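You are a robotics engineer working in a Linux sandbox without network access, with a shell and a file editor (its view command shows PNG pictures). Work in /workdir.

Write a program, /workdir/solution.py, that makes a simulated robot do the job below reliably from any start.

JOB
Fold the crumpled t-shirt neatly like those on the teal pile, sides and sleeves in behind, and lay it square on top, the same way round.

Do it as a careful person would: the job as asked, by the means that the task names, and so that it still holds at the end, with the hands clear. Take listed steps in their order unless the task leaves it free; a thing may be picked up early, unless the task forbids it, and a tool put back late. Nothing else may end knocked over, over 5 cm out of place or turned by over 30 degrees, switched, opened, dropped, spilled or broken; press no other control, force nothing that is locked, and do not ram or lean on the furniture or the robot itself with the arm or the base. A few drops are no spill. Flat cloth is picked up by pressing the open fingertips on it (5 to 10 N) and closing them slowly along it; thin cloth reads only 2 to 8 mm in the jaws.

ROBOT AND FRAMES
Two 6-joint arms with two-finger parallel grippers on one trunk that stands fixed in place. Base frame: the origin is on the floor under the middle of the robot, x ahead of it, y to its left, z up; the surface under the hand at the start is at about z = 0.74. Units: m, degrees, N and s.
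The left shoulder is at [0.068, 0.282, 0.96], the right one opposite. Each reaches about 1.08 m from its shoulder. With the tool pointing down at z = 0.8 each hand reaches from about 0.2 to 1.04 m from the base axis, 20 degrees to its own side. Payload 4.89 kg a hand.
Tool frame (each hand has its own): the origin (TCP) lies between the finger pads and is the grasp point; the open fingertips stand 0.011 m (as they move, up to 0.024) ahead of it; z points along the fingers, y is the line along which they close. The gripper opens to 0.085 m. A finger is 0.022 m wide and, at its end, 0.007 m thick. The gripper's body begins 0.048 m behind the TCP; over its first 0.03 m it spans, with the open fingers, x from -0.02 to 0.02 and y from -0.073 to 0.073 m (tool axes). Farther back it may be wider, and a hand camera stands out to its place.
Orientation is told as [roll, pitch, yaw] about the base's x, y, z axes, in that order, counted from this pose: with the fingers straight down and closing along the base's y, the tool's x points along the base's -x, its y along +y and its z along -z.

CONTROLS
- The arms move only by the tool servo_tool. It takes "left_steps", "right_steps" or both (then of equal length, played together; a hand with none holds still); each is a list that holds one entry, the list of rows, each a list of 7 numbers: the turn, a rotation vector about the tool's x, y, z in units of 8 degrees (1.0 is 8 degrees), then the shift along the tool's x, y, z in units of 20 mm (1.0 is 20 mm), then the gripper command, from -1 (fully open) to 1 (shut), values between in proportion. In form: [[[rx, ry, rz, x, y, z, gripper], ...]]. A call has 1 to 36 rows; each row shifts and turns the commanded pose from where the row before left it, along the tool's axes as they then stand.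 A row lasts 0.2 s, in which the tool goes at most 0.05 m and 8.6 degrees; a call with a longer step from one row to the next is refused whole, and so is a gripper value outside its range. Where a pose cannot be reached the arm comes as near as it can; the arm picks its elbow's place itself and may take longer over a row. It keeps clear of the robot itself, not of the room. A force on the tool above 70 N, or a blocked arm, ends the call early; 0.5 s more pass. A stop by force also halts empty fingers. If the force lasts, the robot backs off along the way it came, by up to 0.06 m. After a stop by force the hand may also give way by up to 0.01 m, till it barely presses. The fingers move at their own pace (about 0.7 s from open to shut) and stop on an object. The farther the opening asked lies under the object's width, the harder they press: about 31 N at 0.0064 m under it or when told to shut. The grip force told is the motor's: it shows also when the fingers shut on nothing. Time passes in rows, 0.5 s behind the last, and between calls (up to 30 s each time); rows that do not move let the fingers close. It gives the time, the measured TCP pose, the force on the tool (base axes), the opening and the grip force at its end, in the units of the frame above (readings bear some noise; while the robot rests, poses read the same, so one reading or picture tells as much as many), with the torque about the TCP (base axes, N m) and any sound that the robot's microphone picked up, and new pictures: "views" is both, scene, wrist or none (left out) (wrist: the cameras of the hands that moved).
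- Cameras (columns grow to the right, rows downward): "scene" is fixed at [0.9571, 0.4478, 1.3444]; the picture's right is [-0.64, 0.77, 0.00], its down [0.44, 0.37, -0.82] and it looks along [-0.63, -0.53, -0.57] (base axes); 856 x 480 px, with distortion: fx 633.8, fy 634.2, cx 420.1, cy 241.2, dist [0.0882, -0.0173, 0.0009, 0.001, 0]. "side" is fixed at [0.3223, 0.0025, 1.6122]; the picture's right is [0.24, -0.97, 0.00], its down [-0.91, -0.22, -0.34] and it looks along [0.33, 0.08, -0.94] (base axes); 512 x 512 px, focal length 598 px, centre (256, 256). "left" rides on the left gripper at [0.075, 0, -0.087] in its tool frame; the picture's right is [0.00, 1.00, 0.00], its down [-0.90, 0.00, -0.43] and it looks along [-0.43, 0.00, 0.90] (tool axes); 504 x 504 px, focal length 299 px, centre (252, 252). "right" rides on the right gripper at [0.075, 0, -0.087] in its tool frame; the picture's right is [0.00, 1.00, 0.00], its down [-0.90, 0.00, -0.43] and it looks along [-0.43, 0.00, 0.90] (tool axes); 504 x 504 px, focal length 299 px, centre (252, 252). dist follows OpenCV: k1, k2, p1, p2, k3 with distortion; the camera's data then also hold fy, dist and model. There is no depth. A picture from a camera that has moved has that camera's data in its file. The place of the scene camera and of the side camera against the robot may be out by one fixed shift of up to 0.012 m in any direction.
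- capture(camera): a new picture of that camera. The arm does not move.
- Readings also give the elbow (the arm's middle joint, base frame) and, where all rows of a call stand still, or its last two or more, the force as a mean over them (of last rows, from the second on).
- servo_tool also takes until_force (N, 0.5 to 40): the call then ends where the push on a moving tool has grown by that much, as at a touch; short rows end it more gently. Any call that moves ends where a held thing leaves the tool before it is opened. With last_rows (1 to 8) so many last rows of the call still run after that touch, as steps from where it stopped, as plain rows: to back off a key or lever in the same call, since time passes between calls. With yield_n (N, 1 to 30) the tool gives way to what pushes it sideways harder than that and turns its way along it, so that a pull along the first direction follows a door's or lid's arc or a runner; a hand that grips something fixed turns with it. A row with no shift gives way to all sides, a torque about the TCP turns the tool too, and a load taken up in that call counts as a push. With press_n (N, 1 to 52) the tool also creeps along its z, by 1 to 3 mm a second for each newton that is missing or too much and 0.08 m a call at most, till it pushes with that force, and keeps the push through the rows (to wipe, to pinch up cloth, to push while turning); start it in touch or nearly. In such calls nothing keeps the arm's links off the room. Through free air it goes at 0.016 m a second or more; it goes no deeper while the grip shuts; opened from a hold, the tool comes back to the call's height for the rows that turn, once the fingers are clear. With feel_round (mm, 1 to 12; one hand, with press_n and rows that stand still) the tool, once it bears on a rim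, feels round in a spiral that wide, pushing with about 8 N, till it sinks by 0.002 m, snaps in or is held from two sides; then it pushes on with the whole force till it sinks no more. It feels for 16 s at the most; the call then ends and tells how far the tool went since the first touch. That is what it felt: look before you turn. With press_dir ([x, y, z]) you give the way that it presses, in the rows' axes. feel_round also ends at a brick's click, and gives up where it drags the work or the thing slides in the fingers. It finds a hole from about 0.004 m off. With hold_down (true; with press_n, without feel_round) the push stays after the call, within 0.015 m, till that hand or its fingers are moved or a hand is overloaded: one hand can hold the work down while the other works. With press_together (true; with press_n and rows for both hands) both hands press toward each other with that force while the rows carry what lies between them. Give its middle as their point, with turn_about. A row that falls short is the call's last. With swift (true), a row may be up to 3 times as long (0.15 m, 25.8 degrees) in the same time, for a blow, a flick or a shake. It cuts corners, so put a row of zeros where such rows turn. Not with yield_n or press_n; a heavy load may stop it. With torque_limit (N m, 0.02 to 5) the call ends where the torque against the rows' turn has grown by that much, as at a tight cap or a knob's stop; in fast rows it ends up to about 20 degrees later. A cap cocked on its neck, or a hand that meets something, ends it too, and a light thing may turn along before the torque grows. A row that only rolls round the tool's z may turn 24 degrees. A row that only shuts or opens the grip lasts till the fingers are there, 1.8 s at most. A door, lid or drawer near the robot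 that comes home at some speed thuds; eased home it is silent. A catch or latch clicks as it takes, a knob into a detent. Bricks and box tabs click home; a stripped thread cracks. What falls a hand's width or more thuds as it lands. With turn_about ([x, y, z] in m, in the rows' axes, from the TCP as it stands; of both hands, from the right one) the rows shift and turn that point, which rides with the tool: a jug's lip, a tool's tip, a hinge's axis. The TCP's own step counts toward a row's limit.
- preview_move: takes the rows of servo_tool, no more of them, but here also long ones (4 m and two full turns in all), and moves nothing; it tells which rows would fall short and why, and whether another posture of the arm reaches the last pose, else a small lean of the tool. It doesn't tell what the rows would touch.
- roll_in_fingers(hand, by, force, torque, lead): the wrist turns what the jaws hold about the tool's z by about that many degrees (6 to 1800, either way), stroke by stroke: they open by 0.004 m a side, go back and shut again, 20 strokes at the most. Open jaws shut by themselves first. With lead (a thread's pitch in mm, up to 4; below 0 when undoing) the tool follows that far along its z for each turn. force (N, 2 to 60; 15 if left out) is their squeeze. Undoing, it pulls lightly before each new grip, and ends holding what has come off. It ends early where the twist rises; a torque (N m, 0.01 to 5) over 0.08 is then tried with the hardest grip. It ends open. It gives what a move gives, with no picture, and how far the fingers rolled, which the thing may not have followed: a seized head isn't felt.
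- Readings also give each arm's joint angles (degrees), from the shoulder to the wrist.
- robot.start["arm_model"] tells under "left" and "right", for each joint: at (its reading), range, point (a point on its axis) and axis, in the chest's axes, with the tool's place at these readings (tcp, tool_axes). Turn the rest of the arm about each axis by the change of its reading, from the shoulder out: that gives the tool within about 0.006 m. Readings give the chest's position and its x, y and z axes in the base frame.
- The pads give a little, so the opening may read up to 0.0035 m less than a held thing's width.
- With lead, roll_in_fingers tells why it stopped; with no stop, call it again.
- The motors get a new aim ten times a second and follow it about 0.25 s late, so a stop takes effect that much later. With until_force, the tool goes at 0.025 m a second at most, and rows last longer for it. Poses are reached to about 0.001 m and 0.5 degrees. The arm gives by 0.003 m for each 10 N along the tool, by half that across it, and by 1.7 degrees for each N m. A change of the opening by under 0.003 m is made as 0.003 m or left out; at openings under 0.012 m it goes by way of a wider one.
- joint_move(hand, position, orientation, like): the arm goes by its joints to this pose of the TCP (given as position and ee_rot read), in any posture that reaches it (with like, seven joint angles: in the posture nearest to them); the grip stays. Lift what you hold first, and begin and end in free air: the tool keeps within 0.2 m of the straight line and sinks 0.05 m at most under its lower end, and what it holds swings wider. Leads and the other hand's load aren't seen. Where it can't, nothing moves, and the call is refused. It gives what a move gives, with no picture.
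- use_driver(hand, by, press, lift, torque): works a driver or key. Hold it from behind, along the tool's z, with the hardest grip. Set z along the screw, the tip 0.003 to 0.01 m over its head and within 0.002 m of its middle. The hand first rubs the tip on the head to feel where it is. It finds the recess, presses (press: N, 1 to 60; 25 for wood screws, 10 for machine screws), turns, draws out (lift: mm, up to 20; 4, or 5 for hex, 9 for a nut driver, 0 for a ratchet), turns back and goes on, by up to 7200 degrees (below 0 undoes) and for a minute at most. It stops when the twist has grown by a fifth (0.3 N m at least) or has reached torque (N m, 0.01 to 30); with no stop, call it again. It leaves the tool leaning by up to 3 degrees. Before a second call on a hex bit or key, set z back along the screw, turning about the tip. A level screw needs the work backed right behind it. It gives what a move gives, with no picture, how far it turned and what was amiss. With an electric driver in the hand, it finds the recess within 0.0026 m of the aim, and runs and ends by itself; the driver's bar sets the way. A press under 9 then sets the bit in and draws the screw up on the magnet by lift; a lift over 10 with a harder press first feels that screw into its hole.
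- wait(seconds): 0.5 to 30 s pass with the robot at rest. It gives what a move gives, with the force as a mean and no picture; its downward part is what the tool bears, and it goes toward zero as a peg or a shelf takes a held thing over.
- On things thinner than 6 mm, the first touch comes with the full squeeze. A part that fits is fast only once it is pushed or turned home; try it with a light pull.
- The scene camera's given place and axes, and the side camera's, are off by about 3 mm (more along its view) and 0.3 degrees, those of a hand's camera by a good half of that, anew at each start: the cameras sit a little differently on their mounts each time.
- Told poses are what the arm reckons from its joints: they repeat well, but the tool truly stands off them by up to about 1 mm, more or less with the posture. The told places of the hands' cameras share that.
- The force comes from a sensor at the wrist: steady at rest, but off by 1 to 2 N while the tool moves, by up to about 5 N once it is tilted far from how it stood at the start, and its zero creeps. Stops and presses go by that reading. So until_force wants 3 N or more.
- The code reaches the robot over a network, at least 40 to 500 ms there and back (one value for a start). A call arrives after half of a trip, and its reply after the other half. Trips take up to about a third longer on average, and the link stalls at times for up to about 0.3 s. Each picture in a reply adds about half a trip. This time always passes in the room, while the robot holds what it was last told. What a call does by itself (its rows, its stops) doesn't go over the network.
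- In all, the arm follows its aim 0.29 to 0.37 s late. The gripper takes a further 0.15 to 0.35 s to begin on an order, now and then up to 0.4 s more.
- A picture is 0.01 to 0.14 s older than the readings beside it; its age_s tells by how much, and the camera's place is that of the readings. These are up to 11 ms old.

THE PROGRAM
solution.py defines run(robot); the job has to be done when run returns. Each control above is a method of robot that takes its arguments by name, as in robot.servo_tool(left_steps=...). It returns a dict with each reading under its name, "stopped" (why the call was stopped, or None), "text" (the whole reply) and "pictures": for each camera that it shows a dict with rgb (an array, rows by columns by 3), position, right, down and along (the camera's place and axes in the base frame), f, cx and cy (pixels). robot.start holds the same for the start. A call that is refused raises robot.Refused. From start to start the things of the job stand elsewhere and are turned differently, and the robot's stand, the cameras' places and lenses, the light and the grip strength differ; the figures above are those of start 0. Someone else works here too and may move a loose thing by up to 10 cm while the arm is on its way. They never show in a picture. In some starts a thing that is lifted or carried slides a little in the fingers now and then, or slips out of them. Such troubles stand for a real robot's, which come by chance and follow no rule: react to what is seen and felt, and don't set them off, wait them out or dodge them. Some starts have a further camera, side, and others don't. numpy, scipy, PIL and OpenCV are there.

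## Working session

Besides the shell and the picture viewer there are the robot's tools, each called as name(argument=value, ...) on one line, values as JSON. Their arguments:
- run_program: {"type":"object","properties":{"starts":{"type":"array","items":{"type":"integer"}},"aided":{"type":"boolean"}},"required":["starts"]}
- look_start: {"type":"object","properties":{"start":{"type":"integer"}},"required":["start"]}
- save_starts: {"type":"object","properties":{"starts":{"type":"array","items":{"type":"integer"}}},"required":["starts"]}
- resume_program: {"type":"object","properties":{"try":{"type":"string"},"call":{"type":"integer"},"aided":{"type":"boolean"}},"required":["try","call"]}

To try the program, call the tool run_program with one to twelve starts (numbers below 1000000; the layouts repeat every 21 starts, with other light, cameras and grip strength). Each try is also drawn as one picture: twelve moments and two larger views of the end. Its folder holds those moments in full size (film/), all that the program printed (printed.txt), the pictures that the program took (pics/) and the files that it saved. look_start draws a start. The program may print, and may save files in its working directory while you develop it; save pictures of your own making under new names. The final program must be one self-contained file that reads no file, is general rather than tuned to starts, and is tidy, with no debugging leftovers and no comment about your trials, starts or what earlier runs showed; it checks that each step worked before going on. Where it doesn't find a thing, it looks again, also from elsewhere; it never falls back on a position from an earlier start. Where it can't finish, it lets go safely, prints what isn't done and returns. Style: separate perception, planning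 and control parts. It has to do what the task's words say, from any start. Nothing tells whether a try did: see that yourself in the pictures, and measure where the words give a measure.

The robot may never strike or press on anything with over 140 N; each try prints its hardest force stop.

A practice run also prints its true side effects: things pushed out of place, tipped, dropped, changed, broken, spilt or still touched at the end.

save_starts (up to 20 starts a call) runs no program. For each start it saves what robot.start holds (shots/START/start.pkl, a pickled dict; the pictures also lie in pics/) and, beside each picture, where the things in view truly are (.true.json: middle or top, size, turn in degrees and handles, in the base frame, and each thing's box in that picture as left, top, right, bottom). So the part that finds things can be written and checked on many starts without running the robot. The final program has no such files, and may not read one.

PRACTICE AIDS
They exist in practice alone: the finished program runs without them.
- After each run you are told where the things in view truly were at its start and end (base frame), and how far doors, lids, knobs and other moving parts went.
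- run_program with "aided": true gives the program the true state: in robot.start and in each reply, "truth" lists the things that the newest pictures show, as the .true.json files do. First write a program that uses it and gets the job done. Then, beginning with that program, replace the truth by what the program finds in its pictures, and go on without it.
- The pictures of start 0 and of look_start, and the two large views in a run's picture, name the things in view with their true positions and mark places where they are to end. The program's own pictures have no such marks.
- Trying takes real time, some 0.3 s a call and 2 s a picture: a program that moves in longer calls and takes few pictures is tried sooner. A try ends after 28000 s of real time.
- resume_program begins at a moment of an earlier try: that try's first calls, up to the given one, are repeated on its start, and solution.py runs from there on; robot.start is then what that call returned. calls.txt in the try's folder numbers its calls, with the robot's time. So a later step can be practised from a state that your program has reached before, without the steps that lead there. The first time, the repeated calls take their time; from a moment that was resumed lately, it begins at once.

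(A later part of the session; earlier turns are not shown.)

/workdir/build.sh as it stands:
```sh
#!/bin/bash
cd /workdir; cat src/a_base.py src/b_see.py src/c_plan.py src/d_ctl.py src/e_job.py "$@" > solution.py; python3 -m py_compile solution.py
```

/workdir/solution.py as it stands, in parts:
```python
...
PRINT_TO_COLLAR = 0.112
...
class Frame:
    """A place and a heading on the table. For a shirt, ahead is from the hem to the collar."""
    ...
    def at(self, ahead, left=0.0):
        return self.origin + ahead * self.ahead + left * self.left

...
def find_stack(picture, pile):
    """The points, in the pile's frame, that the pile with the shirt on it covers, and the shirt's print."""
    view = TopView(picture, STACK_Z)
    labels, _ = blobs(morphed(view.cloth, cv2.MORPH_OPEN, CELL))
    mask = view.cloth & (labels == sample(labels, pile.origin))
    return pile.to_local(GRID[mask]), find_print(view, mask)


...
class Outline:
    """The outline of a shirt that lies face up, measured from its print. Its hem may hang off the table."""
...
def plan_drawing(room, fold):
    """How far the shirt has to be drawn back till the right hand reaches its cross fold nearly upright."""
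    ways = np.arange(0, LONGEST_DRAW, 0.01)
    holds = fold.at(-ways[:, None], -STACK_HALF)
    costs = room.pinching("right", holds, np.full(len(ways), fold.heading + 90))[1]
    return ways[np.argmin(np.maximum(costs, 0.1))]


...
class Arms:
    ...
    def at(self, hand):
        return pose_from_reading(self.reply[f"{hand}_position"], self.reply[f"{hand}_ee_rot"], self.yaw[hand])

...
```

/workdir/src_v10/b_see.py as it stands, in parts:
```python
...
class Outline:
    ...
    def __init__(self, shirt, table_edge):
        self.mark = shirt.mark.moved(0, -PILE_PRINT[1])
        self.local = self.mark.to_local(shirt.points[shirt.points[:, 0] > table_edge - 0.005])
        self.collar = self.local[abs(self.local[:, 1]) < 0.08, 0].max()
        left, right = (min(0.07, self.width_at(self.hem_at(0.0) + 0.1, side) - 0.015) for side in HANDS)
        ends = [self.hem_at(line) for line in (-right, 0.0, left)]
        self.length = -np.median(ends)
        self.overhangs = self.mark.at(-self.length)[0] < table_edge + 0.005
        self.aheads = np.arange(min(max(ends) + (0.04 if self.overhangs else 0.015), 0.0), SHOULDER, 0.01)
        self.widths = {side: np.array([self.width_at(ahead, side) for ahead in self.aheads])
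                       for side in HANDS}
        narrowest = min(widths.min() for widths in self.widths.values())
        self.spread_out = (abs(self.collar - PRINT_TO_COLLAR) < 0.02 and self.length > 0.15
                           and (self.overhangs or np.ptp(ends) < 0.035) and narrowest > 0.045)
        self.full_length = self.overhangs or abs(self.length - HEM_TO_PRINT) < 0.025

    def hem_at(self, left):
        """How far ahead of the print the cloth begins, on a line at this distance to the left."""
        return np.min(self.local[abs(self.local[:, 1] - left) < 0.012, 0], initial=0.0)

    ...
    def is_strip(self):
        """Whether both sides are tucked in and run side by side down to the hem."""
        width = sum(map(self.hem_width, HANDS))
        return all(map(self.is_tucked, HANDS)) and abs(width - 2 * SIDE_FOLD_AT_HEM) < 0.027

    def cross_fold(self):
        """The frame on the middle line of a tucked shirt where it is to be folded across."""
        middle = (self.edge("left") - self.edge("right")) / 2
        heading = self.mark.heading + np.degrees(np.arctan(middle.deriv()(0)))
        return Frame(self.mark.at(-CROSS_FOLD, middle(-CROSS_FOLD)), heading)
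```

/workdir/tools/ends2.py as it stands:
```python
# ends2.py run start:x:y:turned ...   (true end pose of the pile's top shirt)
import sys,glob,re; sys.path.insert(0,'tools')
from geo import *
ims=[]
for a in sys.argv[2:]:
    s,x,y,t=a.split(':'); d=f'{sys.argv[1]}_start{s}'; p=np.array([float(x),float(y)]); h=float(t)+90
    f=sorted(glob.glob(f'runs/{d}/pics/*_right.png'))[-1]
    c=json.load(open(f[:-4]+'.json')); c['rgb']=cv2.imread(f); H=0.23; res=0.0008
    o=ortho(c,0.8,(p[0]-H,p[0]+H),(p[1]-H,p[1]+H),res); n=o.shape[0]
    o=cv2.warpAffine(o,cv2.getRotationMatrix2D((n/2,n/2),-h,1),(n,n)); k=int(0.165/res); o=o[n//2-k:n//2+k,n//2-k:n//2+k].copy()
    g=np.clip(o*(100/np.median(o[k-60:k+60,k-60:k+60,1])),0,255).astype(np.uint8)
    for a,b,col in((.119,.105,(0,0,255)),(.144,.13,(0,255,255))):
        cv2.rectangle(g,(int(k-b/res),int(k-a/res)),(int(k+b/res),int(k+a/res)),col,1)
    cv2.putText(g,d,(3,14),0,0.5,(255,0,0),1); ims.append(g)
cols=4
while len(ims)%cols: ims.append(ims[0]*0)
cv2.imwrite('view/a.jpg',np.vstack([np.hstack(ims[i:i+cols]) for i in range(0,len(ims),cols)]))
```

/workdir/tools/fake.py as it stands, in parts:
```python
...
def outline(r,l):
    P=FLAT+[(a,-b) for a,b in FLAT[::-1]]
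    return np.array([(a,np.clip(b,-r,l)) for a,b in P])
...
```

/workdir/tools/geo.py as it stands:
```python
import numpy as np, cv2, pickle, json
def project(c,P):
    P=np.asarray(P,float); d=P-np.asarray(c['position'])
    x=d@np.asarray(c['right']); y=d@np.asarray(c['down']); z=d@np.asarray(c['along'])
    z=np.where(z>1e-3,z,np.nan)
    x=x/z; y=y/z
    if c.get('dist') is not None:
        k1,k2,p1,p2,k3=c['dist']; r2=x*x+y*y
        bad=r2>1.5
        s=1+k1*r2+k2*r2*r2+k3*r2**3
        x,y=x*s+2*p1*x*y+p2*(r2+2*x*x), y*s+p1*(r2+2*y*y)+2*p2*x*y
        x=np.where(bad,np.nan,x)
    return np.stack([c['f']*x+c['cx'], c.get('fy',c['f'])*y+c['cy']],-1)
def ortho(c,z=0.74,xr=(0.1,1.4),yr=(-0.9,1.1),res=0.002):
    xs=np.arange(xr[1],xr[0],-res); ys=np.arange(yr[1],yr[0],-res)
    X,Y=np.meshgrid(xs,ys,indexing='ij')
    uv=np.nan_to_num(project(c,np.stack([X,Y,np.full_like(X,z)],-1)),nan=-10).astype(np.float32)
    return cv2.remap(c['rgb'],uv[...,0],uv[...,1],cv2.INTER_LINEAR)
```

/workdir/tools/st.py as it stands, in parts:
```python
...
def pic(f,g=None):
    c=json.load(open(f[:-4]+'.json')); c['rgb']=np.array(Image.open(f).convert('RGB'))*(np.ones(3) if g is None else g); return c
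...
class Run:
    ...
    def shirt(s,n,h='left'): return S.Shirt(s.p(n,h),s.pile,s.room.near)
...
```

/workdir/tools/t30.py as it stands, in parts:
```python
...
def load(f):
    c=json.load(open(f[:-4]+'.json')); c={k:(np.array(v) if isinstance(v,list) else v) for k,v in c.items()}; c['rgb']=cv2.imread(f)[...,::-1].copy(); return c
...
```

View /workdir/view/a.jpg

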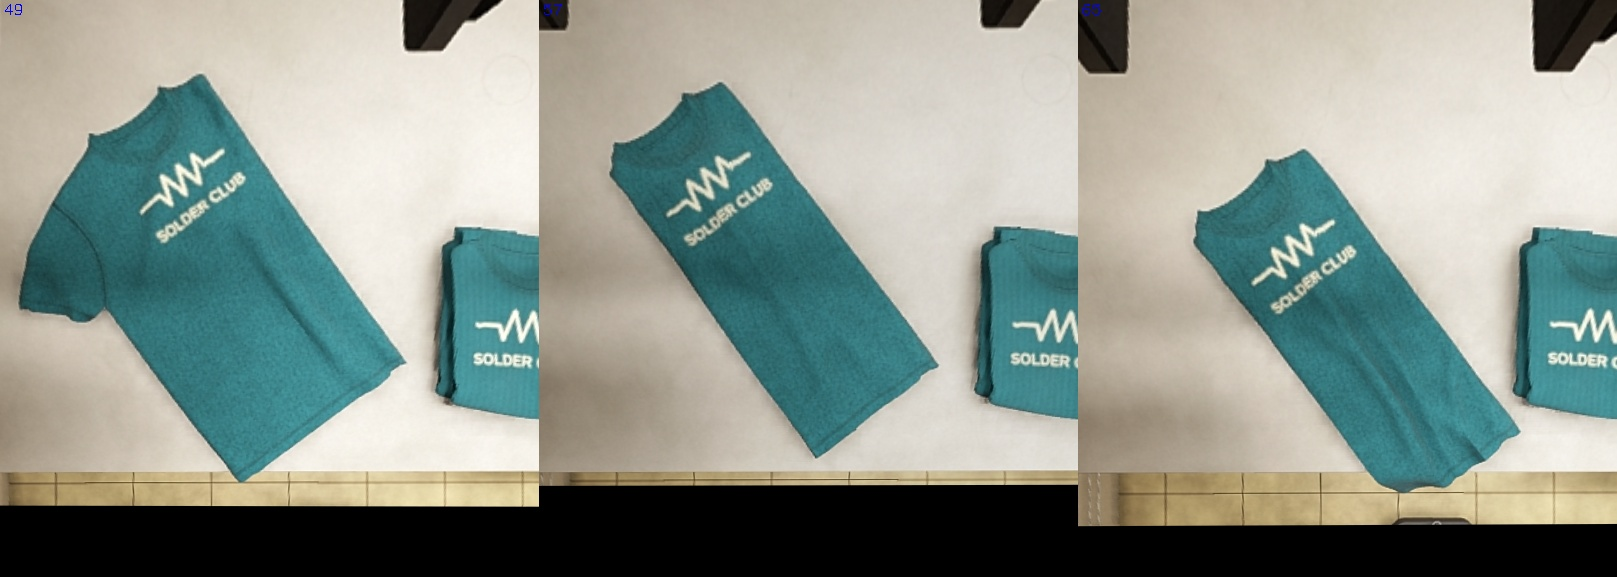

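```bash
cd /workdir && python3 - <<'E'
p='src/b_see.py'; s=open(p).read()
s=s.replace("""        ends = [self.hem_at(line) for line in (-right, 0.0, left)]
        self.length = -np.median(ends)
""","""        lines = (-right, 0.0, left)
        ends = [self.hem_at(line) for line in lines]
        on_table = [end for end, line in zip(ends, lines) if self.mark.at(end, line)[0] > table_edge + 0.01]
        self.length = -np.median(ends)
""")
s=s.replace("""        self.spread_out = (abs(self.collar - PRINT_TO_COLLAR) < 0.02 and self.length > 0.15
                           and (self.overhangs or np.ptp(ends) < 0.035) and narrowest > 0.045)
""","""        straight_hem = self.overhangs or np.ptp([-self.length, *on_table]) < 0.035
        self.spread_out = (abs(self.collar - PRINT_TO_COLLAR) < 0.02 and self.length > 0.15
                           and straight_hem and narrowest > 0.045)
""")
open(p,'w').write(s)
E
./build.sh; awk 'length>110' solution.py; diff solution_v10.py solution.py; cp solution.py solution_v11.py
python3 - <<'E'
import sys; sys.path.insert(0,'tools')
from st import *
R=Run('043_start100'); o=R.shirt(65).outline
print([(round(o.hem_at(l),3),round(o.mark.at(o.hem_at(l),l)[0],3)) for l in(-0.07,0,0.07)],o.overhangs,o.spread_out,o.full_length,o.is_strip(),S.plan_drawing(R.room,o.cross_fold()))
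E
sed -n 36,52p runs/043_start100/calls.txt; cat runs/043_start100/pics/065_left.json | head -c 600; nproc
```

```text
412c412,414
<         ends = [self.hem_at(line) for line in (-right, 0.0, left)]
---
>         lines = (-right, 0.0, left)
>         ends = [self.hem_at(line) for line in lines]
>         on_table = [end for end, line in zip(ends, lines) if self.mark.at(end, line)[0] > table_edge + 0.01]
418a421
>         straight_hem = self.overhangs or np.ptp([-self.length, *on_table]) < 0.035
420c423
<                            and (self.overhangs or np.ptp(ends) < 0.035) and narrowest > 0.045)
---
>                            and straight_hem and narrowest > 0.045)
[(np.float64(-0.365), np.float64(0.53)), (np.float64(-0.361), np.float64(0.49)), (np.float64(-0.327), np.float64(0.473))] False True True True 0.0
36 141.3 s servo_tool
37 144.9 s servo_tool
38 149.3 s servo_tool
39 152.1 s servo_tool
40 155.5 s servo_tool
41 158.6 s servo_tool
42 160.1 s servo_tool
43 163.5 s servo_tool
44 165.5 s servo_tool
45 168.1 s servo_tool
46 171.2 s servo_tool
47 174.7 s servo_tool
48 176.3 s servo_tool
49 179.8 s servo_tool
50 188.8 s servo_tool
51 190.1 s servo_tool
52 193.2 s servo_tool
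{"position": [0.6048, 0.2624, 1.3931], "right": [-0.0026, 1.0, 0.0053], "down": [0.9126, 0.0002, 0.4088], "along": [0.4088, 0.0059, -0.9126], "f": 298.7, "cx": 252.0, "cy": 252.0, "age_s": 0.109}2
```

```bash
cd /workdir && cat > tools/t53.py <<'E'
import sys,os; sys.path.insert(0,'tools'); sys.path.insert(0,'.')
import solution_v11 as N, solution_v10 as O
sys.modules['solution']=N
from st import *
n=0
for d in sorted((x for x in os.listdir('runs') if x[:3] in('042','043')),reverse=True):
    R=Run(d)
    for f in sorted(glob.glob(f'runs/{d}/pics/*_left.png')):
        k=int(f.split('/')[-1][:3])
        if k<2 or json.load(open(f[:-4]+'.json'))['position'][2]<1.33: continue
        s=R.shirt(k)
        if not s.found or not s.mark: continue
        n+=1
        if s.outline.spread_out!=O.Outline(s,R.room.near).spread_out: print('DIFFERS',d,k,s.outline.spread_out,flush=True)
    print(d,n,flush=True)
print('done',n)
E
nohup python3 tools/t53.py > view/t53.txt 2>&1 &
cd /workdir && printf '\nLAST_FRESH_START = 0\n' > tools/r2.py && ./build.sh tools/r2.py && tail -3 solution.py
```

```text
        print("Not done: the t-shirt does not lie folded on the pile.")

LAST_FRESH_START = 0
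```

resume_program(try="043_start100", call=46)

```text
start 100: the program ran to its end; ended at 207 s after 10 calls; force stops 0; side effects: none; picture: runs/044_start100/film.png
truly, at the start (base frame, m): teal t-shirt middle [0.803, 0.268, 0.766], its own corners (two of the hem, then the upper outer ends) [[0.751, 0.239, 0.746], [0.772, 0.289, 0.742], [0.816, 0.236, 0.741], [0.787, 0.413, 0.747]], the middle of its top edge [0.839, 0.31, 0.742], 20% lying open; folded teal t-shirt middle [0.677, -0.075, 0.771], turned -95.0 degrees; folded teal t-shirt middle [0.686, -0.076, 0.75], turned -97.0 degrees
truly, at the end (base frame, m): teal t-shirt middle [0.672, -0.076, 0.794], its own corners (two of the hem, then the upper outer ends) [[0.79, -0.038, 0.783], [0.775, -0.145, 0.788], [0.726, -0.058, 0.793], [0.709, -0.114, 0.799]], the middle of its top edge [0.788, -0.071, 0.786], 28% lying open; folded teal t-shirt middle [0.677, -0.075, 0.771], turned -95.0 degrees; folded teal t-shirt middle [0.686, -0.076, 0.75], turned -97.0 degrees
The t-shirt lies folded on the pile.
```

```bash
cd /workdir && ./build.sh && md5sum solution.py solution_v11.py && tail -6 solution.py && grep -E "DIFFERS|done" view/t53.txt; tail -1 view/t53.txt; ls runs/044_start100/pics | tr '\n' ' '; python3 tools/ends2.py 044 100:.677:-.075:-95; python3 - <<'E'
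import sys; sys.path.insert(0,'tools')
from st import *
R=Run('043_start100'); pile=S.Frame((.677,-.075),-5)
f=sorted(glob.glob('runs/044_start100/pics/*_right.png'))[-1]
L,k=S.find_stack(pic(f,R.g['right']),pile); lo,hi=L.min(0),L.max(0)
print('size-pile cm',(100*(hi-lo-np.multiply(2,S.PILE_HALF))).round(1),'worst edge %.1f'%(100*max(abs(hi-S.PILE_HALF).max(),abs(lo+S.PILE_HALF).max())),'turn',k.heading-pile.heading)
E
```

```text
70b7851141c9c7347f5e17e7965bc78e  solution.py
70b7851141c9c7347f5e17e7965bc78e  solution_v11.py

def run(robot):
    if Folding(robot).work():
        print("The t-shirt lies folded on the pile.")
    else:
        print("Not done: the t-shirt does not lie folded on the pile.")
DIFFERS 043_start100 65 True
done 83
done 83
066_left.json 066_left.png 066_right.json 066_right.png 067_left.json 067_left.png 067_right.json 067_right.png 068_left.json 068_left.png 068_right.json 068_right.png 070_left.json 070_left.png 070_right.json 070_right.png 074_left.json 074_left.png 074_right.json 074_right.png 079_left.json 079_left.png 079_right.json 079_right.png size-pile cm [0.4 1.1] worst edge 0.6 turn 3.0
```

View /workdir/view/a.jpg

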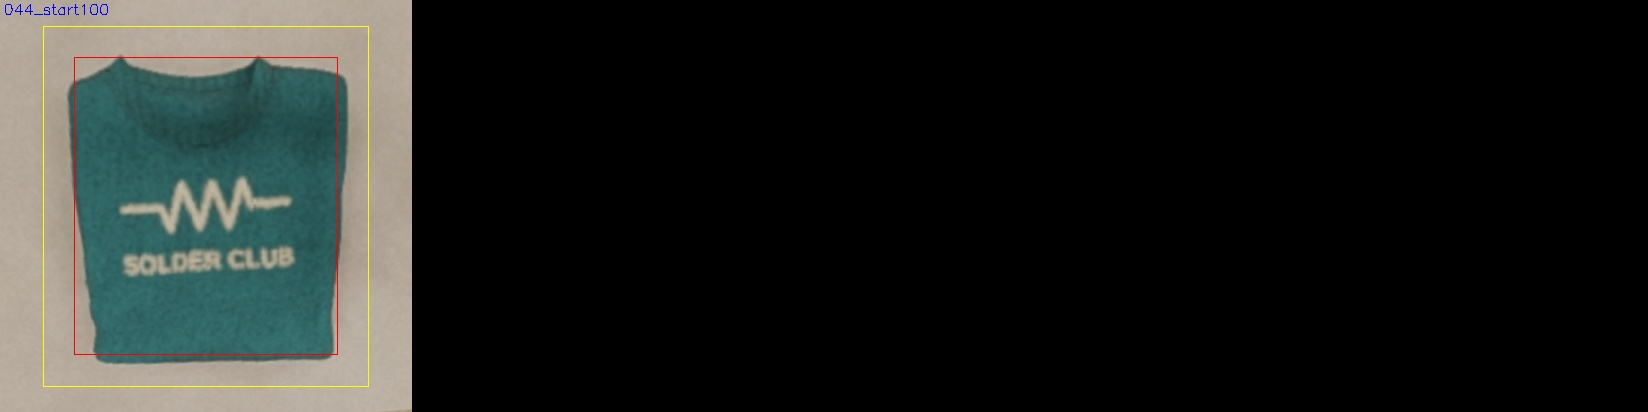

